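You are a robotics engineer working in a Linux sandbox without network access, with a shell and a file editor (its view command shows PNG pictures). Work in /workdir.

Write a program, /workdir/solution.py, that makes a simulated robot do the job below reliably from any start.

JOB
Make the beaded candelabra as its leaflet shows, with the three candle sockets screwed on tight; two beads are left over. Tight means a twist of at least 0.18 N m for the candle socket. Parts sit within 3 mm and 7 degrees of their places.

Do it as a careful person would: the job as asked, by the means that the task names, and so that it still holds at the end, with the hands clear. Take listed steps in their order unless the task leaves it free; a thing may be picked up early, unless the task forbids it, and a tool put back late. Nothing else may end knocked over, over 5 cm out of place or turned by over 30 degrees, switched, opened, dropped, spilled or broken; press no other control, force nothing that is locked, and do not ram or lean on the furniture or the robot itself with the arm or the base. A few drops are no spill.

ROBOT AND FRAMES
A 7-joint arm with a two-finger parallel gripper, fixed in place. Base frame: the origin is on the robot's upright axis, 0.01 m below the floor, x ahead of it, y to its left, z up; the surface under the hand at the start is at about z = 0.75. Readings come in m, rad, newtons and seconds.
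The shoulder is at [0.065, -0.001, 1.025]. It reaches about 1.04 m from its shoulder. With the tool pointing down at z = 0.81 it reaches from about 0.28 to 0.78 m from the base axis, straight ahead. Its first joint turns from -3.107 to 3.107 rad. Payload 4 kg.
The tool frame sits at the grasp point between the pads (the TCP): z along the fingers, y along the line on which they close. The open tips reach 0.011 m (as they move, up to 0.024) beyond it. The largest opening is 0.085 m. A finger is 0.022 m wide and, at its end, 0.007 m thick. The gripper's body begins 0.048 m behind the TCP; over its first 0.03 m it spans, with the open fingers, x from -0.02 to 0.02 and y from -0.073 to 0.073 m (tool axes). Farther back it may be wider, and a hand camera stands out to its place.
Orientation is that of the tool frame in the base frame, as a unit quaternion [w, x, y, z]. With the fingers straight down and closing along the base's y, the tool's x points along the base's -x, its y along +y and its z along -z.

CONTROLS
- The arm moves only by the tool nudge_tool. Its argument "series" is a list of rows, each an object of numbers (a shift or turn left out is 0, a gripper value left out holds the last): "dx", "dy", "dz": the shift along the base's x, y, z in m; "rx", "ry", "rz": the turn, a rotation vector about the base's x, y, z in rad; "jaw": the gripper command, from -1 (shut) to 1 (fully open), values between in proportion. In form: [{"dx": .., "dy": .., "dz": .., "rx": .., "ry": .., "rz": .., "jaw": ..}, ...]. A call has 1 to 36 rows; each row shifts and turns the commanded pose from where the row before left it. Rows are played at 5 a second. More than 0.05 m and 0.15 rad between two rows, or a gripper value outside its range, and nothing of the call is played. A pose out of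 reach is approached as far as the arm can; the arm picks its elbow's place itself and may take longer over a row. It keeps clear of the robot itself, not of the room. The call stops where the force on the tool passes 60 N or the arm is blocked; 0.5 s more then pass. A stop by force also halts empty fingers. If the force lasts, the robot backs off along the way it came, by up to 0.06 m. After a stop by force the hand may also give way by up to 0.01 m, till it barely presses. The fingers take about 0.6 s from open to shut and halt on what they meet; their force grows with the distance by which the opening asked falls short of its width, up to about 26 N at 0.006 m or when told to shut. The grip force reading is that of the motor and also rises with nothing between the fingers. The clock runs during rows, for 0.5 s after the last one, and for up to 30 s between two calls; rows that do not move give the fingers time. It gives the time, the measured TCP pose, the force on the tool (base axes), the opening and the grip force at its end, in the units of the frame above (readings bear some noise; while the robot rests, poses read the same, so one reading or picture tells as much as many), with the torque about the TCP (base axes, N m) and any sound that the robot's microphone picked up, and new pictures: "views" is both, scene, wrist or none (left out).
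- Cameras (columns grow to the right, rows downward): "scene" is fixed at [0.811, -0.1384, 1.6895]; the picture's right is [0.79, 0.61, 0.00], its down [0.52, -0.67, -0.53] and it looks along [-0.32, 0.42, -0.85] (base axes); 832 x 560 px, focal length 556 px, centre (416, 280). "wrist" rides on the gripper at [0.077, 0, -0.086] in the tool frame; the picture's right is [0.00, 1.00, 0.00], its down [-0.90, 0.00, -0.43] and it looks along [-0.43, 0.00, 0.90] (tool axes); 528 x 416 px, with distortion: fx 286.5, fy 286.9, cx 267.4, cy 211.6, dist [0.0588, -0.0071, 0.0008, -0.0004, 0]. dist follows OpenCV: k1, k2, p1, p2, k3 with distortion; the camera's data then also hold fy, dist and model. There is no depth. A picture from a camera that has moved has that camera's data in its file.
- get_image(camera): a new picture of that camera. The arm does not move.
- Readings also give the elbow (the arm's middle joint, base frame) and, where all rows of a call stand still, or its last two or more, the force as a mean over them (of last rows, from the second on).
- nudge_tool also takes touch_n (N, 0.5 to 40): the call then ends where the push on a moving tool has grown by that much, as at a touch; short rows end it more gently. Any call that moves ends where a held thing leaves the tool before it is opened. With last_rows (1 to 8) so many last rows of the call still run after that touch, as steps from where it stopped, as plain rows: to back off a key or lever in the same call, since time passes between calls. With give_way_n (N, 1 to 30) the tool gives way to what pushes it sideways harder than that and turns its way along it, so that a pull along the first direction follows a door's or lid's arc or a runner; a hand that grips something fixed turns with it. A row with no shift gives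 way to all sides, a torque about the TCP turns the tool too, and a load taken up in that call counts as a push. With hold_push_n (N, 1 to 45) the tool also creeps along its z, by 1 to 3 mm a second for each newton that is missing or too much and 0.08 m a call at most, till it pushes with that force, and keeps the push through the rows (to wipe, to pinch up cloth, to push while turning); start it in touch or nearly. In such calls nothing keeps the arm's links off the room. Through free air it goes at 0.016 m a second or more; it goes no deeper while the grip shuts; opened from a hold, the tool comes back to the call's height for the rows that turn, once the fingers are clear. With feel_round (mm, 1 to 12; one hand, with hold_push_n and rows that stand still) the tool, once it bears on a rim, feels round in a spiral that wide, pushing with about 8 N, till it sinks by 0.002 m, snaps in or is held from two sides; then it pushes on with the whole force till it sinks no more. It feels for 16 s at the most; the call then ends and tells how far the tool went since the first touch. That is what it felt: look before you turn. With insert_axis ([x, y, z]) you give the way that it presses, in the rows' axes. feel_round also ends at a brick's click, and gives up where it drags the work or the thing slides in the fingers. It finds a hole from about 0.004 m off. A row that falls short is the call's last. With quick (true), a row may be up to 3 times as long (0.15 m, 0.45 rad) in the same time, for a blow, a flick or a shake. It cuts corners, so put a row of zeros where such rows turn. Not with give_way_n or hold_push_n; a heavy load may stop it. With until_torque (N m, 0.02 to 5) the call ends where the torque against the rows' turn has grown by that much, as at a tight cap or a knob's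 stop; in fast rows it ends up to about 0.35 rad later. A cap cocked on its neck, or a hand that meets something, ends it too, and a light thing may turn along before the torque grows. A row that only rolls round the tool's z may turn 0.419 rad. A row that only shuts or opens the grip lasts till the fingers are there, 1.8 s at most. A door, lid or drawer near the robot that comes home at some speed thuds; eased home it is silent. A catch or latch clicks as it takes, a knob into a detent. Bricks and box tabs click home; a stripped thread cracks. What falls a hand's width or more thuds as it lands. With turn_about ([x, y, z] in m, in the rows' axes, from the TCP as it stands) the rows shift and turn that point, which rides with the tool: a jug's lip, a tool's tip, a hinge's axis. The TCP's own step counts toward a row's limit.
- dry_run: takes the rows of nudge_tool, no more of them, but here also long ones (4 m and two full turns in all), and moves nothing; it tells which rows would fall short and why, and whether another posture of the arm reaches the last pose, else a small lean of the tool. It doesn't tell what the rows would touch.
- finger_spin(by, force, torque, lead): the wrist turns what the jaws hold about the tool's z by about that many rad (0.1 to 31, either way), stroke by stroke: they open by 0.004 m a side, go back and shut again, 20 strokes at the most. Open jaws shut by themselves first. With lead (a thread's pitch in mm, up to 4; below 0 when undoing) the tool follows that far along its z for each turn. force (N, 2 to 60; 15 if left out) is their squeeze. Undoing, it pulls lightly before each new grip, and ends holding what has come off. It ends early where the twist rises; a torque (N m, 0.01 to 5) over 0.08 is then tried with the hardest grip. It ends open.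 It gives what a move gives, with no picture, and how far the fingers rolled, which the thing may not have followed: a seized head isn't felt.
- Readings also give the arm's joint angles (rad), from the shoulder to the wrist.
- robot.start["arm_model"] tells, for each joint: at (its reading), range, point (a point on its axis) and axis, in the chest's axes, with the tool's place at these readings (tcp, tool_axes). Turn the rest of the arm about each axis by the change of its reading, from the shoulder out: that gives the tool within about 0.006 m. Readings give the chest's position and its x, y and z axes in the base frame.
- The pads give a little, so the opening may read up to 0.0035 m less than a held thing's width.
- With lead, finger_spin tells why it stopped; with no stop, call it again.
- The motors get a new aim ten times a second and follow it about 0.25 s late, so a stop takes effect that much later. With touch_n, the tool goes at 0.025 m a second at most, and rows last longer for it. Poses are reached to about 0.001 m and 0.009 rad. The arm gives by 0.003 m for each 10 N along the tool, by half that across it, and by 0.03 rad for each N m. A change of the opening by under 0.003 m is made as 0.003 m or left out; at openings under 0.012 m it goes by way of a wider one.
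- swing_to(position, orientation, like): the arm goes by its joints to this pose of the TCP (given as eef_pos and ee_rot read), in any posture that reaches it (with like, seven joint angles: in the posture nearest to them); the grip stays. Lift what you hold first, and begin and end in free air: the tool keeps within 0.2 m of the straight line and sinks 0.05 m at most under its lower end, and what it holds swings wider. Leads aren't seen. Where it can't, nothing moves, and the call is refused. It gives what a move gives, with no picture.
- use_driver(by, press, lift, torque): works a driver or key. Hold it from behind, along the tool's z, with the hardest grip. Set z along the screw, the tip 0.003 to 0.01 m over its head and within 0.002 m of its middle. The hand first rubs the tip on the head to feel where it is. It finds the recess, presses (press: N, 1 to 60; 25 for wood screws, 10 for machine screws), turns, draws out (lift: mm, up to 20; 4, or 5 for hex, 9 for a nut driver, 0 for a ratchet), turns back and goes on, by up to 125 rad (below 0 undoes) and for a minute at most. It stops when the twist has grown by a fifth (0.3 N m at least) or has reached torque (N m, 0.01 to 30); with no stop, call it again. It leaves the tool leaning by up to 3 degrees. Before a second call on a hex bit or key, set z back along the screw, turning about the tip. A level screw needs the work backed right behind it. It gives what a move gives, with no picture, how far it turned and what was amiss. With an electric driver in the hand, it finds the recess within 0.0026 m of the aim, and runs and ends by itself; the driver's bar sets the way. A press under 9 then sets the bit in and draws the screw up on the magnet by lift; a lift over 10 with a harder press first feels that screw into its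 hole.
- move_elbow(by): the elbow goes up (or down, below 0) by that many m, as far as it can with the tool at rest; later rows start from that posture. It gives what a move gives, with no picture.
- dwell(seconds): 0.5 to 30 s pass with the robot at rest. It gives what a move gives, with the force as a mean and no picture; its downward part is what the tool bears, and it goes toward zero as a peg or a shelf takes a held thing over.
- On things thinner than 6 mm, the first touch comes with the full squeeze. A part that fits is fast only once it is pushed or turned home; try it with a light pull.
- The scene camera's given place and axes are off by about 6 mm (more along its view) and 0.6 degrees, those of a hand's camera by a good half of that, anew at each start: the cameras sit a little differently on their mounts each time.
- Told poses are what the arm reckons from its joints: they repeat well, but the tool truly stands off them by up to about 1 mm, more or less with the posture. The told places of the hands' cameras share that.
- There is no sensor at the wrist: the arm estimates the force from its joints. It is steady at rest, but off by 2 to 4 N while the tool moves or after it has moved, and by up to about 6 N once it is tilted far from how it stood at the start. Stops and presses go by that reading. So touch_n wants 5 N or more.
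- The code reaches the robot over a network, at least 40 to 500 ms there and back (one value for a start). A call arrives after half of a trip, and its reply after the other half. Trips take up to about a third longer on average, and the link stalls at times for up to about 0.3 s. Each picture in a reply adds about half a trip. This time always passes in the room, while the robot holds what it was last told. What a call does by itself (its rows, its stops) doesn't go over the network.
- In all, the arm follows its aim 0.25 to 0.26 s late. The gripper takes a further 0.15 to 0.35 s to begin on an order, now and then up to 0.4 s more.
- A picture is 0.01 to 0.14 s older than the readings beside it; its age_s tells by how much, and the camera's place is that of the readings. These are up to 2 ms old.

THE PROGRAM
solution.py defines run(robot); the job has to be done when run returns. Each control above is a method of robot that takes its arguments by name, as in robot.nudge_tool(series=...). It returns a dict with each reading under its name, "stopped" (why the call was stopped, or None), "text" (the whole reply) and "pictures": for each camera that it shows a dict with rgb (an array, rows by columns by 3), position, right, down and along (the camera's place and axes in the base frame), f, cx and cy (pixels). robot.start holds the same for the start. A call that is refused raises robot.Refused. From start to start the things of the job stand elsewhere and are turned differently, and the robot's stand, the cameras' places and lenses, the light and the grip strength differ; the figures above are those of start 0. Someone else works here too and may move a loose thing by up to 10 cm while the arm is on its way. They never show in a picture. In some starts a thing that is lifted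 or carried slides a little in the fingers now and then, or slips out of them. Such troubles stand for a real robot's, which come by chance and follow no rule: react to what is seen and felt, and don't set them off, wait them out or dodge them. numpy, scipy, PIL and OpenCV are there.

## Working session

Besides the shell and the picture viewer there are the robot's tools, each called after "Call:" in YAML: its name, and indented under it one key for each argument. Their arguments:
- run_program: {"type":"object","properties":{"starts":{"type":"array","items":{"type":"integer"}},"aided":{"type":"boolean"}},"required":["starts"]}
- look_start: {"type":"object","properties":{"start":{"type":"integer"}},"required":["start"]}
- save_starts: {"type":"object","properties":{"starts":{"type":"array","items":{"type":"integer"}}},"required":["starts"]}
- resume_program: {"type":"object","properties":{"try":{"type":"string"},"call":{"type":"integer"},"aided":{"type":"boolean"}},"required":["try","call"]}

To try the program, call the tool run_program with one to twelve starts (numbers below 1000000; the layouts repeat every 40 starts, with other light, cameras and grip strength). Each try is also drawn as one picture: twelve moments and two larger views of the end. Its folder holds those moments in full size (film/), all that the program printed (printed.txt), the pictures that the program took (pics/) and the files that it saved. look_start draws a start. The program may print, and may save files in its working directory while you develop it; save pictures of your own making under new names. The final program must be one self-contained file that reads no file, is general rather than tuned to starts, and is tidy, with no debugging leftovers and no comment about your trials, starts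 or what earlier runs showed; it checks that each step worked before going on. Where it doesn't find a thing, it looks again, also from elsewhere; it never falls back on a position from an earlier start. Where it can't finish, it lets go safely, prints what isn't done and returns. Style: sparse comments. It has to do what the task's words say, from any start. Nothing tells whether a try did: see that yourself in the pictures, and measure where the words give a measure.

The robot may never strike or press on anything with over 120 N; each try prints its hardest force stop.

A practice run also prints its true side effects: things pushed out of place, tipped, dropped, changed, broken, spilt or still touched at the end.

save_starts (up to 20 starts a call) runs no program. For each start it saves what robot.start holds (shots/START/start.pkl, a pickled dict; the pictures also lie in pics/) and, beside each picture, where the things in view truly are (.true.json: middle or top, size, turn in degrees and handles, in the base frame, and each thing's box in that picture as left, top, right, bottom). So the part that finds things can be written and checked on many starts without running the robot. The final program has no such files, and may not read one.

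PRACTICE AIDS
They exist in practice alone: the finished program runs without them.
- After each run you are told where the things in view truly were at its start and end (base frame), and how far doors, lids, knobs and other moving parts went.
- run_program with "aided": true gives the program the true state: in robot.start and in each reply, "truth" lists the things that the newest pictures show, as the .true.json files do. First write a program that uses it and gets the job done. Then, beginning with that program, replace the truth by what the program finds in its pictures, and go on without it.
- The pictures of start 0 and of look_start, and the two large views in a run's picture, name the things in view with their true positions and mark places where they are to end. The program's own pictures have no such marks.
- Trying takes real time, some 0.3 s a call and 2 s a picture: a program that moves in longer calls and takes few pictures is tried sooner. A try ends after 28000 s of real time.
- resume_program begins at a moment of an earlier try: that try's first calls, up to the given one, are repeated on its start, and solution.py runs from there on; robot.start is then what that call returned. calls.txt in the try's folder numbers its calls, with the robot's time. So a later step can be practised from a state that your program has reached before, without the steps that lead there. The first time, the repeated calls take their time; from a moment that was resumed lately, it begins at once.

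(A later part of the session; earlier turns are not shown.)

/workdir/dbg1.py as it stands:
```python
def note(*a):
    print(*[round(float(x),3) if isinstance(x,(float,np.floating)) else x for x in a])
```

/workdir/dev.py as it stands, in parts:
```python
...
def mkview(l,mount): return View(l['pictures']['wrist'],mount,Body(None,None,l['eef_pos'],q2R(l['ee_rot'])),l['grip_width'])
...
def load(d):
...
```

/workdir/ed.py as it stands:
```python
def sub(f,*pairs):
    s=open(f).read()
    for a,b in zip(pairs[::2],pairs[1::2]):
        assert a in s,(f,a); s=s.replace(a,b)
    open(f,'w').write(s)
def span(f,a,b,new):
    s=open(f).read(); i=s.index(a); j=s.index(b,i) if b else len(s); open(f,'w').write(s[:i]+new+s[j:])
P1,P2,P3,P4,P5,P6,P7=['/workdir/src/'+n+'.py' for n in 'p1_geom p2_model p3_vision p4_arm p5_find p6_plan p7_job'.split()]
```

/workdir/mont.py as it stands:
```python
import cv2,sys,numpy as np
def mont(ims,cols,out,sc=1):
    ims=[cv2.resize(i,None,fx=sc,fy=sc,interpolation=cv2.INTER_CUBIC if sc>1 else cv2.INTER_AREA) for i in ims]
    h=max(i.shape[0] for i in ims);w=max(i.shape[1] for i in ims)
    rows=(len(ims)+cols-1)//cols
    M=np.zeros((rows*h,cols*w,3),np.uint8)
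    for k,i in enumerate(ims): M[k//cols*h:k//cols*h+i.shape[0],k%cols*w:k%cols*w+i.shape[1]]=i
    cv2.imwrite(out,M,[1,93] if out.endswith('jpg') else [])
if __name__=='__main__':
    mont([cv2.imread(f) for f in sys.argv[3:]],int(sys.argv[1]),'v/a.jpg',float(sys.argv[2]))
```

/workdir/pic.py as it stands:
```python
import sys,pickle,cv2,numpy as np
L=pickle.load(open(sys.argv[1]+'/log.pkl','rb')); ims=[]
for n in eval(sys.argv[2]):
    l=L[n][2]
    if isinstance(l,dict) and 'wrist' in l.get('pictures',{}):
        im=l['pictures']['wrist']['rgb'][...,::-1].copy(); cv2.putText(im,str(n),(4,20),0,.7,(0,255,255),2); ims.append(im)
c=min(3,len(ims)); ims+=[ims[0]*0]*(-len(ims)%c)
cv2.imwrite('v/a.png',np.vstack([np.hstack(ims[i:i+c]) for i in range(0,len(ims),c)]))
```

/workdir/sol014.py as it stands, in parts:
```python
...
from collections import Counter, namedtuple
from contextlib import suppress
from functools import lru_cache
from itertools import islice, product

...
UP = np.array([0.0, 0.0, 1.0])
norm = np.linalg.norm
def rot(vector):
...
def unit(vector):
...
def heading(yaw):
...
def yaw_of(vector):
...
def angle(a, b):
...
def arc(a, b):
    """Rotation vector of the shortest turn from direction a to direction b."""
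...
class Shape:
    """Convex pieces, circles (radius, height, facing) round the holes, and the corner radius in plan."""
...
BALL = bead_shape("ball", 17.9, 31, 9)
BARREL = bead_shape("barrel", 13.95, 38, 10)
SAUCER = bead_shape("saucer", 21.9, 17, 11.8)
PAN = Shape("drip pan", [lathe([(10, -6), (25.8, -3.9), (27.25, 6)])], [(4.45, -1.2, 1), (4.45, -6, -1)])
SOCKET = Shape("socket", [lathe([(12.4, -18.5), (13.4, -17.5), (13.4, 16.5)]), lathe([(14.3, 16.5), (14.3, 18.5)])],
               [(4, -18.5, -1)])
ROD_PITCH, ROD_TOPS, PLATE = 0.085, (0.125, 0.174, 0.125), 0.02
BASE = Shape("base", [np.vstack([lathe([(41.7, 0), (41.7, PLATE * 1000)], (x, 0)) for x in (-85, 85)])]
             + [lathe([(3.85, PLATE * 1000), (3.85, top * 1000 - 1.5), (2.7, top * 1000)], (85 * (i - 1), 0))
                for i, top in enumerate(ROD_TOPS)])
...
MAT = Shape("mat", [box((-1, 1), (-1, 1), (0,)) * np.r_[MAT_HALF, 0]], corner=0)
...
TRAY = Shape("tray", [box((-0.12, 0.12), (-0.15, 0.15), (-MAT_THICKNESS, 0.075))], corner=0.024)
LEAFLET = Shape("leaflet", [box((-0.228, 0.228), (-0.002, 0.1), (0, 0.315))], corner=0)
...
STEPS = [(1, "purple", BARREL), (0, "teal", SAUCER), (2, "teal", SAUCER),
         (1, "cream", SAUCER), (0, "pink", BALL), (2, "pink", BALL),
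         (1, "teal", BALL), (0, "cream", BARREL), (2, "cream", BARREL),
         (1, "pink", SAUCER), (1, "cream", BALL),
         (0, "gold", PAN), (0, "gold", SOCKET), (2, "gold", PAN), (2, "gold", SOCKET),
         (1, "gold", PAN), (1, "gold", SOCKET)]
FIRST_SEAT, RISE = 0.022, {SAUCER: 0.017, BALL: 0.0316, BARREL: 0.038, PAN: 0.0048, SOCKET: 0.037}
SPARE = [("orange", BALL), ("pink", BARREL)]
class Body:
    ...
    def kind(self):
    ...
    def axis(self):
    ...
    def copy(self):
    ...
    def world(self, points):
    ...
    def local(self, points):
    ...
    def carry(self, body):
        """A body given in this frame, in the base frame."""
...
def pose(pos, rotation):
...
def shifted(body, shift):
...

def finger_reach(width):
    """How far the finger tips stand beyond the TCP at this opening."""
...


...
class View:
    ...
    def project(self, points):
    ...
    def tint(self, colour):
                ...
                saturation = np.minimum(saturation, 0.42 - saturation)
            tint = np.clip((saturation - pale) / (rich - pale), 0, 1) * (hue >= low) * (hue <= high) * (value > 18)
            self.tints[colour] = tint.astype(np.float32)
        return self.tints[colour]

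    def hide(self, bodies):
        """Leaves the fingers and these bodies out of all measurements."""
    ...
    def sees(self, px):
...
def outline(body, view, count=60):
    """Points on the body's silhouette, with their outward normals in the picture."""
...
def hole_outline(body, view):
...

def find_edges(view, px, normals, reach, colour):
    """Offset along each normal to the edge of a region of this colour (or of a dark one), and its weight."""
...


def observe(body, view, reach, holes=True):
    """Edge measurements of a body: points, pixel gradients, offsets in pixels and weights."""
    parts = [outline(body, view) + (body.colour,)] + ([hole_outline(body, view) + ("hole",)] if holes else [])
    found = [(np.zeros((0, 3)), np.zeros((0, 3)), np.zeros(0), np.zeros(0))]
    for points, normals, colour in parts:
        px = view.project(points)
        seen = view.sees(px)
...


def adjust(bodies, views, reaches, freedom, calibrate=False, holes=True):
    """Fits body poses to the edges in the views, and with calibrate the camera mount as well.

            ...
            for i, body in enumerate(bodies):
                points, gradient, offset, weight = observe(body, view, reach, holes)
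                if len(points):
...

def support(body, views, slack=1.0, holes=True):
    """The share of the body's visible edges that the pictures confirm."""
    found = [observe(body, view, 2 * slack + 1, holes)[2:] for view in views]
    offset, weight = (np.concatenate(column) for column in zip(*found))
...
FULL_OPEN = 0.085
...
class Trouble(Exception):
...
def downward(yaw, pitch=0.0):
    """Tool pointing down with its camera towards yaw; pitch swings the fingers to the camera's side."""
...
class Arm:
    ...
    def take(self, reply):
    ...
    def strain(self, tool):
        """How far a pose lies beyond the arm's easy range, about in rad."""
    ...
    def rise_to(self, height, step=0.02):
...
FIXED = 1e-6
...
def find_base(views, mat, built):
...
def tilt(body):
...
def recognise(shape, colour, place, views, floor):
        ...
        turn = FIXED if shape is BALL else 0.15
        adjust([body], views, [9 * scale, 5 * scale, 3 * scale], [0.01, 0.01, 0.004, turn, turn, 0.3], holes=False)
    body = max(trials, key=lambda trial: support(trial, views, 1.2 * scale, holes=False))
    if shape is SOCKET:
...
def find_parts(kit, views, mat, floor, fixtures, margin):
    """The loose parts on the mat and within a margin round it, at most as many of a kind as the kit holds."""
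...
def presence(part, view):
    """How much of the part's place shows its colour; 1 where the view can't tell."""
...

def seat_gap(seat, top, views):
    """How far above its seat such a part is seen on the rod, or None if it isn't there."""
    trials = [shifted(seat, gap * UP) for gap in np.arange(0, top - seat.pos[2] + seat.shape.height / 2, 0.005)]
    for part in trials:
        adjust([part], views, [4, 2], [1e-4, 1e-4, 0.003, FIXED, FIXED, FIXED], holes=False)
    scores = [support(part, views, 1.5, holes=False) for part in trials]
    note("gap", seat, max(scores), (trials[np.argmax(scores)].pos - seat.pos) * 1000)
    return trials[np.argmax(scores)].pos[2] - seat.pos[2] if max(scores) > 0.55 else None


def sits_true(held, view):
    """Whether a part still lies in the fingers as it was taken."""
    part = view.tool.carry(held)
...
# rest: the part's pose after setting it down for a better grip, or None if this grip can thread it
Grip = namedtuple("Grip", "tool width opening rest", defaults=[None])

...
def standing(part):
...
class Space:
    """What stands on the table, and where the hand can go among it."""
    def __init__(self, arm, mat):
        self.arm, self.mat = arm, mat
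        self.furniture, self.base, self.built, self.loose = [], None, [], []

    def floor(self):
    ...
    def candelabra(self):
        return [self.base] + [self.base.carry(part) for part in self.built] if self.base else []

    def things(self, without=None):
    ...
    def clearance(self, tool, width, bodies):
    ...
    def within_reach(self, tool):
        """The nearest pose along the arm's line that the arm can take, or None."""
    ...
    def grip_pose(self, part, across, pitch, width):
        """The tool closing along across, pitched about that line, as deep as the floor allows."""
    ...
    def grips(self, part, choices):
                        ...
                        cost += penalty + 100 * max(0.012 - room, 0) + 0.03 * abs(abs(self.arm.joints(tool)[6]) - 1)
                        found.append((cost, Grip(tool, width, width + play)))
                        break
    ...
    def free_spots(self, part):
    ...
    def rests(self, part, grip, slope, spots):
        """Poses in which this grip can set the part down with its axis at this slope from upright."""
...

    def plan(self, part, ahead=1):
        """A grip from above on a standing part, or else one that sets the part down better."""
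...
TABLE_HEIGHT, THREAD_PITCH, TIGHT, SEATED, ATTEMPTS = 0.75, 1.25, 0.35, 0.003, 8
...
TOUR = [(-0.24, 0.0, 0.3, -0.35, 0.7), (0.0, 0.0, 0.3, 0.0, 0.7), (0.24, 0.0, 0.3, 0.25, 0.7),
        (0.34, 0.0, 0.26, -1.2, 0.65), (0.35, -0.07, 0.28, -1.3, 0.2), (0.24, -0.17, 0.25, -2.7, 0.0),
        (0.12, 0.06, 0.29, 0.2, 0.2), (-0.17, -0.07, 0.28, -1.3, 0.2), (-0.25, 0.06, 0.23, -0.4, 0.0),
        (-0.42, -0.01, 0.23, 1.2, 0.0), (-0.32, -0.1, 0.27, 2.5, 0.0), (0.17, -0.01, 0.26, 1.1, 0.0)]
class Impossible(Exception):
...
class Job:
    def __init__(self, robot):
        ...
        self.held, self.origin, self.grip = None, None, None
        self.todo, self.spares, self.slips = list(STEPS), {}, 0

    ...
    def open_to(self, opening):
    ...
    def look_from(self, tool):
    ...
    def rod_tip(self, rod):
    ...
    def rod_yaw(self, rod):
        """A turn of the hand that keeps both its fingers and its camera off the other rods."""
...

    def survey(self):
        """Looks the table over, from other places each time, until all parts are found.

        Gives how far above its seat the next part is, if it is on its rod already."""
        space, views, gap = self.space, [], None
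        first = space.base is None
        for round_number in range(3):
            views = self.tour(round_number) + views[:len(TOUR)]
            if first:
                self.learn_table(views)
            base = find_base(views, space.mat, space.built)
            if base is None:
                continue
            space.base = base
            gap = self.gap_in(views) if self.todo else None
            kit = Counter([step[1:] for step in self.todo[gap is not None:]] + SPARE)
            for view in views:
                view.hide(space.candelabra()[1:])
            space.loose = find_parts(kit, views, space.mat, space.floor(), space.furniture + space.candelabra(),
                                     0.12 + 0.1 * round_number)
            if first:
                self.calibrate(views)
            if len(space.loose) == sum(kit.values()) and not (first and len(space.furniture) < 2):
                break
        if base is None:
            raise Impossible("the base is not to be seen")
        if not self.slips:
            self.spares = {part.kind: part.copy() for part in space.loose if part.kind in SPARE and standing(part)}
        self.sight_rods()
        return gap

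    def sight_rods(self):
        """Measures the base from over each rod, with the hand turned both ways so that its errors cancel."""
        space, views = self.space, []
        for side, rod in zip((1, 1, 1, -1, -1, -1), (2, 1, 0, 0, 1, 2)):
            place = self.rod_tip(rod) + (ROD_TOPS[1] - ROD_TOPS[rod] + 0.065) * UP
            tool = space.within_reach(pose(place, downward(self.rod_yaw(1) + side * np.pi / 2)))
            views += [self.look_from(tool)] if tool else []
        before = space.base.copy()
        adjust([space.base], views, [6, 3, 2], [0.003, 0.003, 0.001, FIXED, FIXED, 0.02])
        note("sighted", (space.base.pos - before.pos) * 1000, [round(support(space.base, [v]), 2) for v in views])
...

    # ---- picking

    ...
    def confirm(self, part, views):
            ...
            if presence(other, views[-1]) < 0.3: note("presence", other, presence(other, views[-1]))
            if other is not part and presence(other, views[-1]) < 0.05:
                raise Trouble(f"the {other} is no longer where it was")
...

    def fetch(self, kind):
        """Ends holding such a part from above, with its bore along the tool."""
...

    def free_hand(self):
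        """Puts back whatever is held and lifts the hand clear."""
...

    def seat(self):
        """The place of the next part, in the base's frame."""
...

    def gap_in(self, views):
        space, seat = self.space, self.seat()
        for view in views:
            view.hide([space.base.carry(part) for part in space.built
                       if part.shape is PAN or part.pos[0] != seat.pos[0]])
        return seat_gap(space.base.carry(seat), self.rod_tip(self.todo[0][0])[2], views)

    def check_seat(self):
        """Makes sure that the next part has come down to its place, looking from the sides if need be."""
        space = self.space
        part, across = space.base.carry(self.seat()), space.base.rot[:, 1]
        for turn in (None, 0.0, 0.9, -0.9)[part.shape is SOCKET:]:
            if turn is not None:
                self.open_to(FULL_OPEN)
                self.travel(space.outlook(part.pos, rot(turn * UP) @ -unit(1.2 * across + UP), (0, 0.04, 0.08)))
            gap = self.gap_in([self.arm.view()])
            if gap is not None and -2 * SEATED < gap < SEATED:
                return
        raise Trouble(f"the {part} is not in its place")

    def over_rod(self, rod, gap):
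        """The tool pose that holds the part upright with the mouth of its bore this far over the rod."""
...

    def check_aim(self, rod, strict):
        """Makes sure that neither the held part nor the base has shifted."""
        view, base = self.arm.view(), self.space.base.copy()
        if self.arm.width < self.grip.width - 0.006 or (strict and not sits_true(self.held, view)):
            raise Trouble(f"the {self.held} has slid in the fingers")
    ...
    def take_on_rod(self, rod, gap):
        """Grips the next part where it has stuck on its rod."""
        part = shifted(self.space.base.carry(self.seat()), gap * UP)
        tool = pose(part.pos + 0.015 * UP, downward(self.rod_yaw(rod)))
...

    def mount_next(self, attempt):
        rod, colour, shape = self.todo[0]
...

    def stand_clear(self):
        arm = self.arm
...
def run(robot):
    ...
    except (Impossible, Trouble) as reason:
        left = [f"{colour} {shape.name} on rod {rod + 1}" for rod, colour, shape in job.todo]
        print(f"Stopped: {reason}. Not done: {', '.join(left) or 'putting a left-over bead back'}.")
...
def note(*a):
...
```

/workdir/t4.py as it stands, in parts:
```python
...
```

```bash
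cd /workdir && cat > cs.py <<'E'
from dev import *
import dev
SH={s.name:s for s in (BALL,BARREL,SAUCER,PAN,SOCKET,BASE,MAT,TRAY,LEAFLET)}
B=lambda t:Body(SH[t[0]],*t[1:])
def cases(pat,names):
    for f in sorted(glob.glob('cases/'+pat+'.pkl')):
        L=pickle.load(open('runs/'+f[6:-4]+'/log.pkl','rb'))
        class R: start=L[0][2]
        for name,pre,c in pickle.load(open(f,'rb')):
            if name not in names: continue
            job=Job(R); m=job.arm.mount; m.offset,m.gain=c['offset'],c['gain']; sp=job.space=Space(job.arm,B(c['mat'])); sp.base=B(c['base'])
            sp.built,sp.loose,sp.furniture=([B(t) for t in c[k]] for k in ('built','loose','furniture')); job.todo=STEPS[len(sp.built):]; job.held=c['held'] and B(c['held'])
            job.L=L; job.pre=pre; job.ns=c['ns']; job.arm.take(L[c['ns'][0]-1][2]); job.arm.aim=job.arm.tool
            job.views=lambda L=L,c=c,m=m:[mkview(l,m) for _,_,l in L[slice(*c['ns'])] if 'wrist' in l.get('pictures',{})]
            yield f[6:-4],name,job
E
cat > t17.py <<'E'
from cs import *
def hs(b,V,r,slack=1.0):
    o=[];w=[]
    b=Body(Shape('s',SOCKET.pieces,[(r,18.5,1)]),'gold',b.pos,b.rot)
    for v in V:
        P,N=hole_outline(b,v); px=v.project(P); s=v.sees(px)
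        if s.any(): a,c=find_edges(v,px[s],N[s],2*slack+1,'hole'); o+=list(a); w+=list(c)
    o,w=np.array(o),np.array(w); return np.sum(np.sqrt(w)*np.exp(-.5*(o/slack)**2))/max(len(w),15), np.median(o) if len(o) else 0
for d,name,job in cases('014*',('sight_rods','check_seat')):
    sp=job.space
    if not job.todo: continue
    tag=name
    if name=='check_seat' and job.todo[0][2] is PAN:
        continue
    if job.todo[0][2] is not SOCKET: continue
    V=job.views(); res=[]
    dev.note=lambda *a:res.append((round(a[2],2),round(a[3][2],1)))
    g=job.gap_in(V)
    for v in V: v.hide([])
    s=sp.base.carry(job.seat()); sc=[hs(shifted(s,z/1000*UP),V,11) for z in range(-2,12)]; i=np.argmax([a for a,_ in sc])
    print(d,tag,job.ns[0],job.todo[0][0],res,'hole',i-2,np.round(sc[i],2))
E
python t17.py
```

```text
014_start0 check_seat 334 0 [(0.84, 0.7)] hole 0 [ 0.93 -0.26]
014_start0 check_seat 394 2 [(0.79, 0.2)] hole 0 [ 0.8  -0.21]
014_start0 check_seat 528 1 [(0.83, 1.0)] hole 1 [ 0.93 -0.22]
014_start0 sight_rods 613 1 [(0.9, 4.7)] hole 4 [ 0.72 -0.25]
014_start0 check_seat 634 1 [(0.83, 0.4)] hole 0 [ 0.97 -0.16]
014_start1 check_seat 515 0 [(0.84, 0.9)] hole 1 [ 0.77 -0.48]
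014_start1 check_seat 582 2 [(0.75, 0.3)] hole 0 [ 0.87 -0.19]
014_start1 check_seat 658 1 [(0.8, 1.0)] hole 0 [ 0.82 -0.31]
014_start1 sight_rods 758 1 [(0.91, 4.5)] hole 4 [ 0.71 -0.13]
014_start1 check_seat 779 1 [(0.73, 0.2)] hole 0 [ 0.9  -0.36]
014_start10 check_seat 441 0 [(0.9, 0.8)] hole 0 [ 0.84 -0.34]
014_start10 sight_rods 545 2 [(0.0, 5.0)] hole 1 [ 0.12 -2.57]
014_start10 check_seat 590 2 [(0.25, 9.5)] hole 9 [ 0.2  -0.82]
014_start10 sight_rods 697 2 [(0.76, 0.4)] hole 0 [ 0.72 -0.26]
014_start10 sight_rods 843 2 [(0.82, 1.0)] hole 0 [ 0.69 -0.25]
014_start10 sight_rods 973 2 [(0.77, 0.9)] hole 0 [ 0.71 -0.2 ]
014_start10 sight_rods 1073 2 [(0.55, 0.6)] hole 0 [ 0.67 -0.47]
014_start10 check_seat 1093 2 [(0.92, -0.1)] hole 0 [ 0.9  -0.44]
014_start10 check_seat 1145 1 [(0.6, 1.1)] hole 0 [ 0.88 -0.4 ]
014_start14 check_seat 432 0 [(0.9, 0.7)] hole 0 [ 0.78 -0.49]
014_start14 sight_rods 519 2 [(0.01, 10.0)] hole -1 [ 0.12 -3.  ]
014_start14 check_seat 579 2 [(0.91, 0.9)] hole 1 [ 0.78 -0.53]
014_start14 check_seat 668 1 [(0.82, 0.8)] hole 0 [ 0.85 -0.44]
014_start14 sight_rods 750 1 [(0.9, 4.8)] hole 4 [ 0.64 -0.4 ]
014_start14 check_seat 771 1 [(0.83, 0.5)] hole 0 [ 0.9  -0.43]
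014_start26 check_seat 338 0 [(0.76, 0.1)] hole 0 [ 0.89 -0.47]
014_start26 check_seat 392 2 [(0.74, 0.3)] hole 0 [ 0.85 -0.44]
014_start26 check_seat 462 1 [(0.67, 0.8)] hole 0 [ 0.83 -0.43]
014_start30 check_seat 378 0 [(0.92, 0.2)] hole 0 [ 0.97 -0.21]
014_start30 check_seat 450 2 [(0.83, 1.3)] hole 1 [ 0.88 -0.19]
014_start30 check_seat 536 1 [(0.82, 0.6)] hole 0 [ 0.9 -0.1]
014_start31 check_seat 427 0 [(0.88, 1.0)] hole 1 [ 0.95 -0.34]
014_start31 check_seat 503 2 [(0.8, 0.7)] hole 1 [ 0.87 -0.4 ]
014_start31 check_seat 589 1 [(0.68, 1.0)] hole 1 [ 0.96 -0.15]
014_start31 sight_rods 694 1 [(0.9, 4.5)] hole 4 [ 0.67 -0.13]
014_start31 check_seat 715 1 [(0.6, 0.5)] hole 0 [ 0.92 -0.36]
014_start34 check_seat 377 0 [(0.91, 0.8)] hole 0 [ 0.85 -0.23]
014_start34 check_seat 434 2 [(0.73, 1.5)] hole 1 [ 0.95 -0.21]
014_start34 check_seat 508 1 [(0.68, 1.4)] hole 1 [ 0.94 -0.25]
014_start5 check_seat 348 0 [(0.84, 0.9)] hole 0 [ 0.9  -0.15]
014_start5 check_seat 445 2 [(0.56, 1.1)] hole 1 [ 0.93 -0.31]
014_start5 check_seat 530 1 [(0.55, 1.2)] hole 1 [ 0.83 -0.39]
014_start9 sight_rods 415 0 [(0.0, 5.0)] hole 4 [ 0.15 -1.66]
014_start9 check_seat 452 0 [(0.87, 0.5)] hole 0 [ 0.83 -0.4 ]
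014_start9 check_seat 528 2 [(0.91, 0.2)] hole 0 [ 0.89 -0.41]
014_start9 sight_rods 644 1 [(0.08, 0.1)] hole 1 [ 0.13 -0.69]
014_start9 check_seat 681 1 [(0.78, 0.5)] hole 0 [ 0.88 -0.45]
```

```bash
cd /workdir && f(){ echo "--- $1"; sed -n "$2" runs/014_start$1/printed.txt | grep -v "move_" | sed 's/ F=.*w=/ w=/; s/real=.*//' | cut -c1-150; }; grep -nE "^plan gold drip|^confirm gold drip|Trying|^    gold drip" runs/014_start0/printed.txt | cut -c1-150; f 1 '184,192p;278,284p'; grep -nE "^    |presence" runs/014_start1/printed.txt | head -20| cut -c1-120; f 14 '116,122p'; f 9 '501,503p;789,791p'
```

```text
357:plan gold drip pan [ 0.212 -0.086  0.004] [-0.  0. -1.] 0.071 None
365:confirm gold drip pan [-0.006  1.006  2.202] [-0. -0.  1.] [0.93, 0.89]
460:plan gold drip pan [ 0.318 -0.115  0.007] [-0.  0. -1.] 0.071 None
468:confirm gold drip pan [ 0.152 -0.141 -1.031] [-0. -0.  1.] [0.94, 0.89]
539:Trying again: the gold drip pan cannot be reached
592:plan gold drip pan [0.062 0.136 0.007] [-0.042  0.154 -0.987] 0.071 (array([ 0.16 , -0.08 ,  0.006]), 0.0)
598:confirm gold drip pan [ 0.391 -0.313 -0.884] [ 0. -0.  1.] [0.82, 0.96]
607:plan gold drip pan [ 0.16  -0.08   0.006] [ 0.  0. -1.] 0.071 None
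614:confirm gold drip pan [0.634 0.909 0.19 ] [ 0. -0.  1.] [0.95, 0.91]
--- 1
plan teal saucer [0.28  0.02  0.009] [ 0.  0. -1.] 0.06 None
  #148 nudge 14  t=294.6 p=[0.6109, 0.1676, 0.8395] w=0.0604   
  #149 nudge 1 {'views': 'wrist'} t=295.4 p=[0.611, 0.1675, 0.8393] w=0.0604   
  #150 nudge 23  t=300.7 p=[0.6109, 0.1686, 0.8401] w=0.0604   
  #152 nudge 1 {'views': 'wrist'} t=302.7 p=[0.6109, 0.1683, 0.8395] w=0.0604   
confirm teal saucer [ 0.398 -0.319  0.114] [-0. -0.  1.] [0.95, 0.92]
presence gold drip pan 0.0
Trying again: the gold drip pan is no longer where it was
  #222 nudge 23  t=445.7 p=[0.6111, 0.169, 0.8378] w=0.0554   
  #224 nudge 1  t=448.4 p=[0.6108, 0.1688, 0.8382] w=0.0604   
  #225 nudge 1 {'views': 'wrist'} t=449.2 p=[0.6108, 0.1688, 0.8382] w=0.0604   
confirm teal saucer [ 0.536 -0.33   0.203] [-0. -0.  1.] [0.96, 0.94]
presence gold drip pan 0.0
Trying again: the gold drip pan is no longer where it was
39:    gold socket 0.955 [ 0.109 -0.036  0.014] [-0.51   0.86   0.001] 3
40:    gold socket 0.942 [0.4   0.084 0.003] [-0.656 -0.755  0.015] 2
41:    gold socket 0.933 [ 0.067 -0.088  0.014] [-0.091 -0.996  0.013] 1
42:    gold drip pan 0.785 [ 0.173 -0.111  0.006] [-0.189 -0.128  0.974] 1
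144:    gold socket 0.932 [ 0.11  -0.033  0.014] [-0.507  0.862 -0.011] 3
145:    gold socket 0.926 [ 0.069 -0.085  0.013] [-0.089 -0.996  0.021] 2
146:    gold socket 0.918 [0.4   0.084 0.003] [-0.658 -0.753  0.011] 1
147:    teal saucer 0.891 [-0.244 -0.011  0.012] [-0.173 -0.401  0.9  ] 2
148:    gold drip pan 0.783 [ 0.172 -0.111  0.005] [-0.141 -0.156  0.978] 1
191:presence gold drip pan 0.0
227:    gold socket 0.94 [ 0.11  -0.033  0.014] [-0.506  0.863 -0.004] 3
228:    gold socket 0.936 [0.399 0.084 0.003] [-0.657 -0.754  0.011] 2
229:    gold socket 0.915 [ 0.069 -0.085  0.013] [-0.092 -0.995  0.026] 1
230:    gold drip pan 0.778 [ 0.172 -0.11   0.006] [-0.188 -0.098  0.977] 1
283:presence gold drip pan 0.0
319:    gold socket 0.942 [ 0.11  -0.033  0.014] [-0.509  0.861 -0.009] 3
320:    gold socket 0.94 [ 0.069 -0.085  0.014] [-0.09  -0.996  0.018] 2
321:    gold socket 0.929 [0.4   0.084 0.003] [-0.656 -0.754  0.011] 1
322:    gold drip pan 0.797 [ 0.172 -0.111  0.005] [-0.142 -0.168  0.976] 1
1023:                                                                                                                   
--- 14
  #87 nudge 23  t=196.4 p=[0.3104, 0.6053, 0.8373] w=0.0551   
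  #88 nudge 1  t=197.7 p=[0.3109, 0.6052, 0.8378] w=0.06   
  #89 nudge 1 {'views': 'wrist'} t=198.7 p=[0.3109, 0.6052, 0.8377] w=0.06   
confirm teal saucer [ 0.42  -0.72  -0.572] [ 0. -0.  1.] [0.97, 0.96]
  #90 nudge 2  t=200.1 p=[0.3115, 0.6041, 0.8174] w=0.06   
  #91 nudge 9 {'touch_n': 8} t=202.8 p=[0.3106, 0.6053, 0.788] w=0.06 stopped in row 9: the force on the tool changed by as much as was aske  
Trying again: the fingers met something on the way to the teal saucer
--- 9
  #376 nudge 1 {'views': 'wrist'} t=819.6 p=[0.5202, 0.2884, 0.9284] w=0.0256   
in hand [ 1.304 -0.006  1.014] 0.056 0.374
Trying again: the gold socket has slid in the fingers
  #604 nudge 1 {'views': 'wrist'} t=1548.9 p=[0.5731, 0.2219, 0.9723] w=0.0268   
in hand [-1.807  0.002 -1.394] 0.034 0.601
Trying again: the gold socket has slid in the fingers
```

```bash
cd /workdir && python pic.py runs/014_start1 '[149,152,225]'; sed -n '160,183p' runs/014_start1/printed.txt | grep -v "^  #" | cut -c1-150;  sed -n '78,90p' runs/014_start1/printed.txt | cut -c1-150
```

```text
sighted [-0.143  0.057 -0.244] [0.81, 0.9, 0.89, 0.9, 0.92, 0.91]
confirm teal saucer [ 0.182 -0.373  0.489] [-0.146 -0.368  0.918] [0.81, 0.93]
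plan teal saucer [-0.244 -0.012  0.013] [ 0.177  0.18  -0.968] 0.06 (array([0.28 , 0.02 , 0.009]), 0.0)
confirm teal saucer [-0.018 -0.324  0.03 ] [-0.146 -0.396  0.907] [0.76, 0.9, 0.97]
rod [-0.149 -0.122  0.   ] 0.96
  #62 nudge 2  t=127.3 p=[0.4226, 0.3779, 0.9679] F=[0.4, -0.7, -0.9] w=0.0277   real=1.7
  #63 nudge 8 {'touch_n': 6} t=129.5 p=[0.4235, 0.3777, 0.9565] F=[0.9, -1.4, 0.2] w=0.0277   real=4.7
enter (0, 0) False [-0.202 -0.1   -3.353] 8.047
  #64 nudge 14 {'touch_n': 8} t=132.9 p=[0.4231, 0.3775, 0.8868] F=[0.8, -1.1, -1.4] w=0.0271   real=10.3
  #65 nudge 1  t=134.2 p=[0.4231, 0.3775, 0.8871] F=[0.5, -1.2, -1.1] w=0.0389  {'heard': 'thud'} real=2.7
  #66 nudge 7  t=136.2 p=[0.4229, 0.3775, 1.0119] F=[0.6, -2.6, 0.0] w=0.0389   real=1.0
  #67 nudge 1 {'views': 'wrist'} t=137.0 p=[0.4229, 0.3778, 1.0115] F=[0.5, -2.6, 0.1] w=0.0389   real=0.8
gap purple barrel 0.813 [-0.005 -0.003  3.002]
  #68 nudge 1  t=138.7 p=[0.4229, 0.3778, 1.0115] F=[0.6, -2.6, 0.1] w=0.0851   real=0.8
  #69 nudge 6  t=140.7 p=[0.4632, 0.4198, 0.8616] F=[2.3, -1.7, 1.6] w=0.0851   real=1.0
  #70 nudge 1 {'views': 'wrist'} t=141.5 p=[0.4629, 0.4196, 0.8616] F=[2.5, -1.6, 1.2] w=0.0851   real=0.7
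gap purple barrel 0.844 [-0.002 -0.016 -0.372]
```

View /workdir/v/a.png

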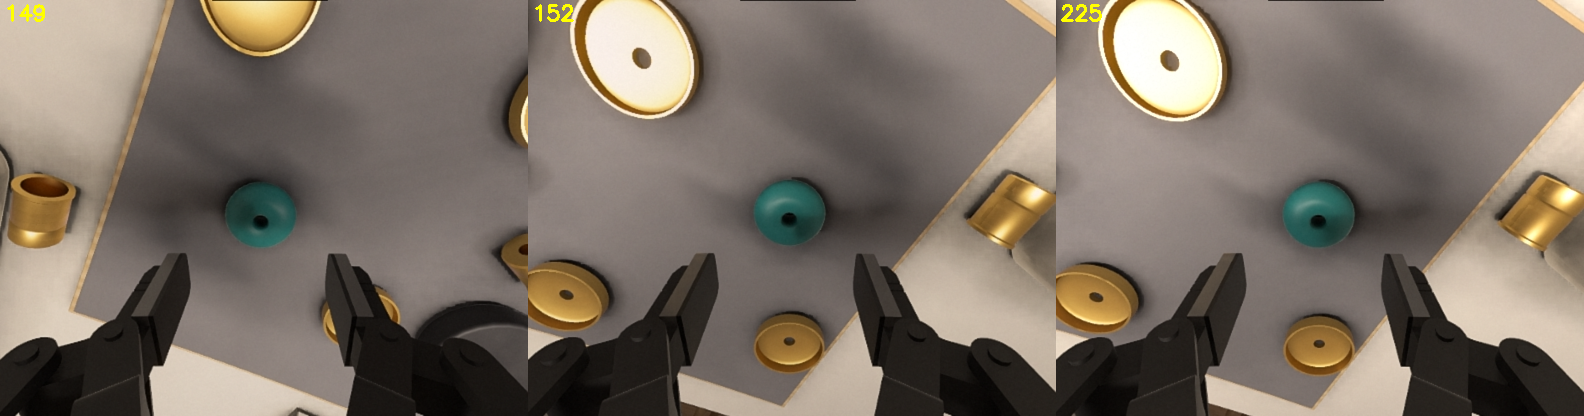

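```bash
cd /workdir && ls runs | sed 's/_start/ /' | awk '{a[$1]=a[$1]" "$2} END{for(k in a) print k":"a[k]}' | sort; cat > t18.py <<'E'
from cs import *
for d,name,job in cases('014_start0',('fetch',)):
    sp=job.space
    if len(sp.built)==15:
        sp.loose=[B(t) for t in job.pre['loose']]
        p=[p for p in sp.loose if p.shape is PAN][0]; print(sp.mat.local(p.pos),p.axis,norm(p.pos[:2]),sp.mat.local(sp.furniture[0].pos))
        for yaw in np.arange(24)*np.pi/12:
            row=''
            for pitch in np.arange(-6,7)*.16:
                t=sp.grip_pose(p,heading(yaw),pitch,.0545)
                if t is None: row+='    x    '; continue
                way=[shifted(t,-b*t.axis) for b in (0,.03,.06)]
                row+='%4.0f/%-4.0f'%(100*max(job.arm.strain(w) for w in way),1000*min(sp.clearance(w,.0635,sp.things(p)) for w in way))
            print('%.2f'%yaw,row)
        break
E
python t18.py
```

```text
003: 1
004: 1
005: 1
006: 1
007: 1
008: 1
009: 0 16 32
010: 12 14 23 26 29 30 31 32 34 5
011: 0 1 2 32
012: 1
013: 0 14 16 29 31 5
014: 0 1 10 14 26 30 31 34 5 9
[0.0621 0.1359 0.0055] [0. 0. 1.] 0.7739571974206259 [-0.0693  0.2212 -0.0103]
0.00     x      37/-56   37/-24   37/2     37/15    37/11    27/-3     0/-12    0/-11    0/-17    0/-19     x        x    
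0.26     x      37/-30   37/-4    37/11    37/11    37/10    27/7      0/4      0/-8     0/-14    0/-16     x        x    
0.52     x      37/4     37/9     37/8     37/8     37/7     27/6     20/-7    29/-11   37/-12   37/-12     x        x    
0.79     x       0/2      0/2      0/1      0/1      2/7     27/-3    37/-10   37/-10   37/-6    37/2     37/2       x    
1.05     x        x       0/-13    0/-12    0/-4     0/-1    27/-6    37/-5    37/-0    37/7     37/8     37/8     37/7   
1.31     x        x       0/-17    0/-16    0/-17    0/-15   27/-8    37/2     37/8     37/9     37/9     37/9     37/10  
1.57     x        x       0/-17    0/-21    0/-16    0/-18   27/-13   37/3     37/12    37/12    37/12    38/13    47/13  
1.83     x        x       3/-22    0/-21    0/-18    7/-23   27/-15   37/3     37/17    37/18    37/18    44/7     55/-9  
2.09     x        x      24/-18   29/-20   35/-15   37/-22   38/-10   39/2     39/11    39/26    38/13    46/-18   58/-39 
2.36     x        x      13/-20    0/-19   13/-20   21/-19   27/-13   37/-12   37/4     37/24    37/3     45/-39   57/-59 
2.62     x        x       0/-18    0/-17    0/-16    0/-14   27/-13   37/-12   37/6     37/27    37/3     41/-43   51/-59 
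2.88     x        x       0/-17    0/-17    0/-19    0/-18   27/-18   37/-12   37/4     37/23    37/5     37/-37   42/-59 
3.14     x        x       0/-17    0/-17    0/-16    0/-10   27/-9    37/-6    37/6     37/16    37/16    37/-21   37/-59 
3.40     x        x       0/-18    0/-14    0/-8     0/-8    27/-2    37/10    37/11    37/11    37/11    37/12    37/-36 
3.67     x        x      37/-10   37/-12   29/-10   20/-7    27/7     37/8     37/8     37/8     37/9     37/9     37/8   
3.93     x      37/2     37/1     37/-7    37/-11   37/-9    27/-2     2/7      0/1      0/1      0/2      0/2       x    
4.19     x      37/8     37/8     37/7     37/-0    37/-5    27/-5     0/-1     0/-4     0/-12    0/-12     x        x    
4.45     x      37/9     37/9     37/9     37/8     37/2     27/-5     0/-7     0/-4     0/-11    0/-15     x        x    
4.71     x      38/3     37/12    37/12    37/12    37/11    27/1      0/-10    0/-18    0/-20    0/-18     x        x    
4.97     x      44/-27   37/-8    37/12    37/17    37/17    27/15     0/-2     0/-21    0/-21    3/-22     x        x    
5.24     x      46/-55   37/-27   37/1     37/20    37/12    27/1      0/-3     0/-20    0/-21   24/-21     x        x    
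5.50     x      45/-59   37/-35   37/-7    37/13    37/12    27/-5     0/-11    0/-13    0/-20   13/-20  109/-19     x    
5.76     x      41/-59   37/-33   37/-8    37/12    37/16    27/-1     0/-13    0/-19    0/-20    0/-21   39/-18     x    
6.02     x      37/-59   37/-34   37/-6    37/14    37/15    27/-2     0/-13    0/-18    0/-18    0/-18     x        x    
```

```bash
cd /workdir && cp -r src src_v2 && python - <<'E'
from ed import *
sub(P1,"from contextlib import suppress\n","from contextlib import suppress\nfrom copy import copy\n")
sub(P2,"               [(4, -18.5, -1)])","               [(4, -18.5, -1), (10.85, 18.5, 1)])",
'''def finger_reach(width):''','''def seats():
    """Each step's part in its place, in the base's frame."""
    heights = [FIRST_SEAT] * 3
    for rod, colour, shape in STEPS:
        yield Body(shape, colour, [ROD_PITCH * (rod - 1), 0, heights[rod] + shape.height / 2])
        heights[rod] += RISE[shape]


SEATS = list(seats())


def finger_reach(width):''')
sub(P3,'''(value > 18)
''','''(value > 18)
            if colour == "gleam":
                tint = np.maximum(tint, np.interp(self.rgb.min(2), (200, 220), (0, 0.5)))
''',
'''def observe(body, view, reach, holes=True):
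    """Edge measurements of a body: points, pixel gradients, offsets in pixels and weights."""
    parts = [outline(body, view) + (body.colour,)] + ([hole_outline(body, view) + ("hole",)] if holes else [])
    found = [(np.zeros((0, 3)), np.zeros((0, 3)), np.zeros(0), np.zeros(0))]
    for points, normals, colour in parts:
''','''def observe(body, view, reach, edges):
    """Edge measurements of a body: points, pixel gradients, offsets in pixels and weights."""
    found = [(np.zeros((0, 3)), np.zeros((0, 3)), np.zeros(0), np.zeros(0))]
    for edge in edges:
        points, normals = edge(body, view)
        colour = body.colour if edge is outline else "hole"
''',
'''def find_edges(''','''OUTLINE, HOLE, ALL_EDGES = (outline,), (hole_outline,), (outline, hole_outline)


def find_edges(''',
"calibrate=False, holes=True","calibrate=False, edges=ALL_EDGES","reach, holes)","reach, edges)","slack=1.0, holes=True","slack=1.0, edges=ALL_EDGES","+ 1, holes)","+ 1, edges)")
span(P5,"def seat_gap","def sits_true",'''def seat_gap(seat, top, views):
    """How far above its seat such a part is seen on the rod, or None if it isn't there."""
    edges = HOLE if seat.shape is SOCKET else OUTLINE
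    trials = [shifted(seat, gap * UP) for gap in np.arange(0, top - seat.pos[2] + seat.shape.height / 2, 0.005)]
    for part in trials:
        adjust([part], views, [4, 2], [1e-4, 1e-4, 0.003, FIXED, FIXED, FIXED], edges=edges)
    scores = [support(part, views, 1.5, edges) for part in trials]
    note("gap", seat, max(scores), (trials[np.argmax(scores)].pos - seat.pos) * 1000)
    return trials[np.argmax(scores)].pos[2] - seat.pos[2] if max(scores) > 0.5 else None


''')
sub(P5,"[0.01, 0.01, 0.004, turn, turn, 0.3], holes=False)","[0.01, 0.01, 0.004, turn, turn, 0.3], edges=OUTLINE)","1.2 * scale, holes=False)","1.2 * scale, OUTLINE)")
sub(P6,'"tool width opening rest"','"tool width opening room rest"',"Grip(tool, width, width + play)","Grip(tool, width, width + play, room)",
"self.furniture, self.base, self.built, self.loose = [], None, [], []","self.furniture, self.base, self.threaded, self.loose = [], None, [], []",
"for part in self.built]","for part in self.threaded]")
span(P6,"    def plan(self",None,'''    def plan(self, part, direct=True, staged=True):
        """A grip from above on a standing part, or else one that sets the part down better."""
        frame, width = rot(arc(UP, part.axis)), 2 * part.shape.radius
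        start = yaw_of(part.axis) + np.pi / 2
        lines = [frame @ heading(start + yaw) for yaw in np.arange(24) * np.pi / 12]
        lines = [across for across in lines if abs(across[2]) < 0.55]
        if direct and standing(part):
            for grip in self.grips(part, [(0, across, 0, width) for across in lines]):
                return grip
        choices = []
        for across, pitch in product(lines, np.arange(-6, 7) * 0.16):
            skew = angle(rot(pitch * across) @ unit(UP - across * across[2]), part.axis)
            choices.append((pitch ** 2 + skew ** 2 + 2 * abs(across[2]), across, pitch, width))
        if abs(part.axis[2]) < 0.5 and part.shape in (BARREL, SOCKET):
            choices += [(6 + pitch ** 2, end * part.axis, pitch, part.shape.height)
                        for end, pitch in product((-1, 1), np.arange(-6, 7) * 0.16)]
        grips, spots, flat = self.grips(part, choices), self.free_spots(part), part.shape in (PAN, SAUCER)
        for slope in (0, 0.25, 0.6, 1.2, 1.3, 1.4) if flat else (0, np.pi / 2)[:staged + 1]:
            for grip in grips:
                for rest in islice(self.rests(part, grip, slope, spots), 24):
                    if flat or slope == 0 or self.can_stand(part, rest):
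                        return grip._replace(rest=rest)
        return None

    def can_stand(self, part, rest):
        later = copy(self)
        later.loose = [other for other in self.loose if other is not part]
        return later.plan(rest, staged=False) is not None

    def gets_shut_in(self, part):
        """Whether a part is better moved now, before the candelabra grows in the hand's way."""
        later = copy(self)
        later.threaded = SEATS[:max(i for i, seat in enumerate(SEATS) if seat.kind == part.kind)]
        later.loose = [part]
        then = later.plan(part)
        room = then.room if then else 0
        now = room < 0.01 and self.plan(part, direct=False)
        return bool(now) and now.room > room + 0.002

''')
sub(P7,"self.todo, self.spares, self.slips = list(STEPS), {}, 0","self.done, self.attempt, self.spares, self.slips = 0, 0, {}, 0")
span(P7,"    def survey(self","    # ---- picking",'''    def survey(self):
        """Looks the table over, from other places each time, until all parts are found.

        Gives how far above its seat the next part is, if it is on its rod already."""
        space, views, gap = self.space, [], None
        first = space.base is None
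        for round_number in range(3):
            views = self.tour(round_number) + views[:len(TOUR)]
            if first:
                self.learn_table(views)
            base = find_base(views, space.mat, space.threaded)
            if base is None:
                continue
            space.base = base
            if not first and self.done < len(STEPS):
                gap = self.gap_in(self.sight_rods())
                space.threaded = SEATS[:self.done] + ([] if gap is None else [shifted(SEATS[self.done], gap * UP)])
            kit = Counter([seat.kind for seat in SEATS[len(space.threaded):]] + SPARE)
            for view in views:
                view.hide(space.candelabra()[1:])
            space.loose = find_parts(kit, views, space.mat, space.floor(), space.furniture + space.candelabra(),
                                     0.12 + 0.1 * round_number)
            if first:
                self.calibrate(views)
            if len(space.loose) == sum(kit.values()) and not (first and len(space.furniture) < 2):
                break
        if base is None:
            raise Impossible("the base is not to be seen")
        if not self.slips:
            self.spares = {part.kind: part.copy() for part in space.loose if part.kind in SPARE and standing(part)}
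        if first:
            self.sight_rods()
        return gap

    def sight_rods(self):
        """Measures the base from over each rod, with the hand turned both ways so that its errors cancel."""
        space, views = self.space, []
        for side, rod in zip((1, 1, 1, -1, -1, -1), (2, 1, 0, 0, 1, 2)):
            place = self.rod_tip(rod) + (ROD_TOPS[1] - ROD_TOPS[rod] + 0.07) * UP
            tool = space.within_reach(pose(place, downward(self.rod_yaw(1) + side * np.pi / 2)))
            views += [self.look_from(tool)] if tool else []
        before = space.base.copy()
        adjust([space.base], views, [6, 3, 2], [0.003, 0.003, 0.001, FIXED, FIXED, 0.02])
        note("sighted", (space.base.pos - before.pos) * 1000, [round(support(space.base, [v]), 2) for v in views])
        if not views or support(space.base, views) < 0.4:
            raise Trouble("the base is no longer where it was")
        return views

''')
sub(P7,"if other is not part and presence(other, views[-1]) < 0.05:","if self.attempt < 2 and other is not part and presence(other, views[-1]) < 0.05:")
span(P7,"    def fetch(self","    def free_hand",'''    def handle(self, part, direct=True):
        """Takes a part, and sets it down again unless the grip can thread it; gives it as it is then."""
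        space = self.space
        views = [] if standing(part) else self.inspect(part)
        grip = space.plan(part, direct)
        if grip is None:
            raise Trouble(f"the {part} cannot be reached")
        note("plan", part, space.mat.local(part.pos), grip.tool.axis, grip.opening, grip.room, grip.rest and (space.mat.local(grip.rest.pos), round(tilt(grip.rest), 2)))
        return self.set_down(grip.rest) if self.pick(part, grip, views) and grip.rest else part

    def fetch(self, kind):
        """Ends holding such a part from above, with its bore along the tool."""
        space = self.space
        parts = sorted((part for part in space.loose if part.kind == kind), key=lambda part: norm(part.pos[:2]))
        if not parts:
            raise Impossible(f"no {kind[0]} {kind[1].name} is to be seen")
        part = next((part for part in parts[:-1] if space.plan(part)), parts[-1])
        for _ in range(8):
            part = self.handle(part)
            if self.held:
                return
        raise Trouble(f"the {part} would not stand upright")

    def bring_forward(self):
        for part in list(self.space.loose):
            if self.attempt < 3 and part.kind not in SPARE and self.space.gets_shut_in(part):
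                self.handle(part, direct=False)

''')
span(P7,"    def seat(self","    def over_rod",'''    def gap_in(self, views):
        base, seat = self.space.base, SEATS[self.done]
        for view in views:
            view.hide([base.carry(part) for part in SEATS[:self.done] if part.pos[0] != seat.pos[0]])
        return seat_gap(base.carry(seat), self.rod_tip(STEPS[self.done][0])[2], views)

    def check_seat(self):
        """Makes sure that the next part has come down to its place, from all sides if one look leaves doubt."""
        def seated(views):
            gap = self.gap_in(views)
            return gap is not None and -2 * SEATED < gap < SEATED

        if SEATS[self.done].shape is SOCKET or not seated([self.arm.view()]):
            self.open_to(FULL_OPEN)
            if not seated(self.sight_rods()):
                raise Trouble(f"the {SEATS[self.done]} is not in its place")

''')
sub(P7,"def check_aim(self, rod, strict):","def check_aim(self, rod):","(strict and not","(self.attempt < 3 and not")
span(P7,"    def mount_next","    def stand_clear",'''    def mount_next(self):
        (rod, colour, shape), space = STEPS[self.done], self.space
        gap = None
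        if self.attempt or not self.done:
            gap = self.survey()
            self.bring_forward()
        if gap is None:
            self.fetch((colour, shape))
            self.carry(self.over_rod(rod, 0.03), self.over_rod(rod, 0.015))
            self.check_aim(rod)
            self.enter(rod)
            gap = (self.arm.tool.world(self.held.pos) - space.base.world(SEATS[self.done].pos))[2]
        elif shape is SOCKET or gap > SEATED:
            self.take_on_rod(rod, gap)
        else:
            return
        space.threaded = SEATS[:self.done + 1]
        if shape is SOCKET:
            self.screw_on()
        else:
            self.slide_on(rod, shape, gap)
        self.arm.rise_to(self.rod_tip(rod)[2] + 0.08)
        self.check_seat()

    def restore_spares(self):
        """Stands a left-over bead back in its place if a falling part has upset it."""
        space = self.space
        if self.attempt:
            self.survey()
        for part in list(space.loose):
            home = self.spares.get(part.kind)
            if home and (tilt(part) > 0.4 or norm(part.pos - home.pos) > 0.04):
                self.fetch(part.kind)
                rest = self.set_down(next(space.rests(self.origin, self.grip, 0, [home.pos]), self.origin))
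                self.inspect(rest)
                if not standing(rest):
                    raise Trouble(f"the {rest} fell over")

    def persist(self, step):
        for self.attempt in range(ATTEMPTS):
            try:
                if self.attempt:
                    self.free_hand()
                return step()
            except Trouble as trouble:
                print(f"Trying again: {trouble}")
        raise Impossible("a step failed again and again")

    def build(self):
        self.locate_mat()
        while self.done < len(STEPS):
            note("=====", STEPS[self.done][0], SEATS[self.done])
            self.persist(self.mount_next)
            self.done += 1
        self.persist(self.restore_spares)

''')
sub(P7,"self.space.base.carry(self.seat())","self.space.base.carry(SEATS[self.done])","in job.todo]","in STEPS[job.done:]]")
sub('cs.py',"sp.built,sp.loose","sp.threaded,sp.loose","job.todo=STEPS[len(sp.built):]","job.done=c.get('done',len(sp.threaded))")
E
cat > t17.py <<'E'
from cs import *
for d,name,job in cases(sys.argv[1],('sight_rods','check_seat')):
    if job.done>16 or (name=='check_seat' and SEATS[job.done].shape not in (PAN,)): continue
    res=[]; dev.note=lambda *a:res.append((round(a[2],2),round(a[3][2],1)))
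    job.gap_in(job.views())
    if job.done and name=='sight_rods': job.done-=1; job.gap_in(job.views()); job.done+=1
    print(d[9:],name[:5],SEATS[job.done],res,end='; ')
E
python t17.py '014*'
```

```text
0 sight purple barrel [(0.0, 0.0)]; 0 check gold drip pan [(0.9, -0.1)]; 0 check gold drip pan [(0.83, -0.7)]; 0 sight gold drip pan [(0.11, 4.2), (0.86, 0.5)]; 0 check gold drip pan [(0.85, 0.9)]; 0 sight gold socket [(0.86, 4.4), (0.67, 0.3)]; 1 sight purple barrel [(0.0, 0.0)]; 1 sight teal saucer [(0.0, 0.0), (0.84, 0.1)]; 1 sight teal saucer [(0.0, 0.0), (0.85, -0.2)]; 1 sight teal saucer [(0.0, 0.0), (0.92, 0.3)]; 1 check gold drip pan [(0.88, -0.5)]; 1 check gold drip pan [(0.75, 0.7)]; 1 check gold drip pan [(0.71, 0.1)]; 1 sight gold socket [(0.85, 4.1), (0.65, -0.5)]; 10 sight purple barrel [(0.0, 0.0)]; 10 sight pink ball [(0.0, 0.0), (0.91, 0.6)]; 10 sight cream ball [(0.05, 47.4), (0.89, 0.7)]; 10 check gold drip pan [(0.94, 0.3)]; 10 check gold drip pan [(0.92, -0.0)]; 10 sight gold socket [(0.17, 6.8), (0.88, 0.7)]; 10 sight gold socket [(0.79, 0.1), (0.83, 0.9)]; 10 sight gold socket [(0.79, 0.2), (0.82, 1.1)]; 10 sight gold socket [(0.8, 0.5), (0.83, 1.1)]; 10 sight gold socket [(0.78, -0.2), (0.81, 0.7)]; 10 check gold drip pan [(0.89, 0.3)]; 14 sight purple barrel [(0.0, 0.0)]; 14 sight teal saucer [(0.0, 0.0), (0.9, 0.3)]; 14 sight cream barrel [(0.02, -1.7), (0.87, 0.7)]; 14 check gold drip pan [(0.9, 0.5)]; 14 check gold drip pan [(0.74, 0.3)]; 14 sight gold socket [(0.16, -0.3), (0.86, 0.9)]; 14 check gold drip pan [(0.83, -0.1)]; 14 sight gold socket [(0.81, 4.4), (0.6, 0.6)]; 26 sight purple barrel [(0.0, 0.0)]; 26 check gold drip pan [(0.82, 0.6)]; 26 check gold drip pan [(0.89, 0.1)]; 26 check gold drip pan [(0.87, 0.1)]; 30 sight purple barrel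 [(0.0, 0.0)]; 30 sight pink ball [(0.0, 0.0), (0.94, 0.2)]; 30 check gold drip pan [(0.72, -1.7)]; 30 check gold drip pan [(0.84, -0.8)]; 30 check gold drip pan [(0.81, 0.2)]; 31 sight purple barrel [(0.0, 0.0)]; 31 sight pink ball [(0.0, 79.9), (0.94, 0.4)]; 31 sight cream barrel [(0.02, -3.7), (0.92, -0.0)]; 31 check gold drip pan [(0.79, 0.1)]; 31 check gold drip pan [(0.72, 0.9)]; 31 check gold drip pan [(0.75, 1.1)]; 31 sight gold socket [(0.81, 4.5), (0.59, 0.1)]; 34 sight purple barrel [(0.0, 0.0)]; 34 sight teal saucer [(0.0, 0.0), (0.83, -0.3)]; 34 check gold drip pan [(0.91, 0.0)]; 34 check gold drip pan [(0.87, -0.7)]; 34 check gold drip pan [(0.85, -0.1)]; 5 sight purple barrel [(0.0, 0.0)]; 5 check gold drip pan [(0.82, -0.4)]; 5 check gold drip pan [(0.73, -0.5)]; 5 check gold drip pan [(0.77, 0.6)]; 9 sight purple barrel [(0.0, 0.0)]; 9 sight cream saucer [(0.04, 111.5), (0.93, 0.3)]; 9 check gold drip pan [(0.84, 0.6)]; 9 sight gold socket [(0.2, 4.5), (0.93, 0.2)]; 9 check gold drip pan [(0.82, 0.1)]; 9 check gold drip pan [(0.84, 0.1)]; 9 sight gold socket [(0.16, -0.4), (0.84, 0.2)]; 
```

```bash
cd /workdir && python - <<'E'
from ed import *
sub(P7,"self.spares = {part.kind: part.copy() for part in space.loose if part.kind in SPARE and standing(part)}","self.spares |= {part.kind: part.copy() for part in space.loose if part.kind in SPARE and standing(part)}")
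E
python -V; cat > t19.py <<'E'
from t4 import *
dev.note=lambda *a:0
for d in sys.argv[1:]:
    t0=time.time(); job=world(d); sp=job.space; L=pickle.load(open(d+'/log.pkl','rb')); T={}
    for _,_,l in L[:40]:
        for t in (l.get('truth',[]) if isinstance(l,dict) else []): T[t['name'],tuple(np.round(t['centre'],2))]=t
    T=list(T.values()); bad=[]
    for p in sp.loose:
        t=min(T,key=lambda t:norm(t['centre']-p.pos)); e=norm(t['centre']-p.pos)*1000; dt=abs(np.degrees(tilt(p))-t.get('tilt',0))
        if e>3.5 or dt>8 or p.shape.name not in t['name']: bad.append((str(p),t['name'],round(e,1),round(np.degrees(tilt(p))),t.get('tilt')))
    t1=time.time(); sh=[(str(p),sp.mat.local(p.pos).round(2)[:2].tolist()) for p in sp.loose if p.kind not in SPARE and sp.gets_shut_in(p)]
    print(d[5:],len(sp.loose),len(sp.furniture),bad,'SHUT',sh,round(t1-t0),round(time.time()-t1),flush=True)
E
export OMP_NUM_THREADS=1 OPENBLAS_NUM_THREADS=1; python t19.py runs/014_start{0,1,10,14,26} runs/013_start{16,29} & python t19.py runs/014_start{30,31,34,5,9} runs/011_start{2,32}; wait
```

```text
Python 3.13.15
014_start0 19 2 [('gold socket', 'drip pan', 100.2, 89, 0), ('orange ball', 'teal saucer bead', 73.3, 0, 0), ('pink barrel', 'cream barrel bead', 92.3, 0, 0)] SHUT [('gold drip pan', [0.06, 0.14])] 10 10
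Still running in the background as job /tmp/bash_jobs.1000/f246c9c5cb6a (pid 4785).
```

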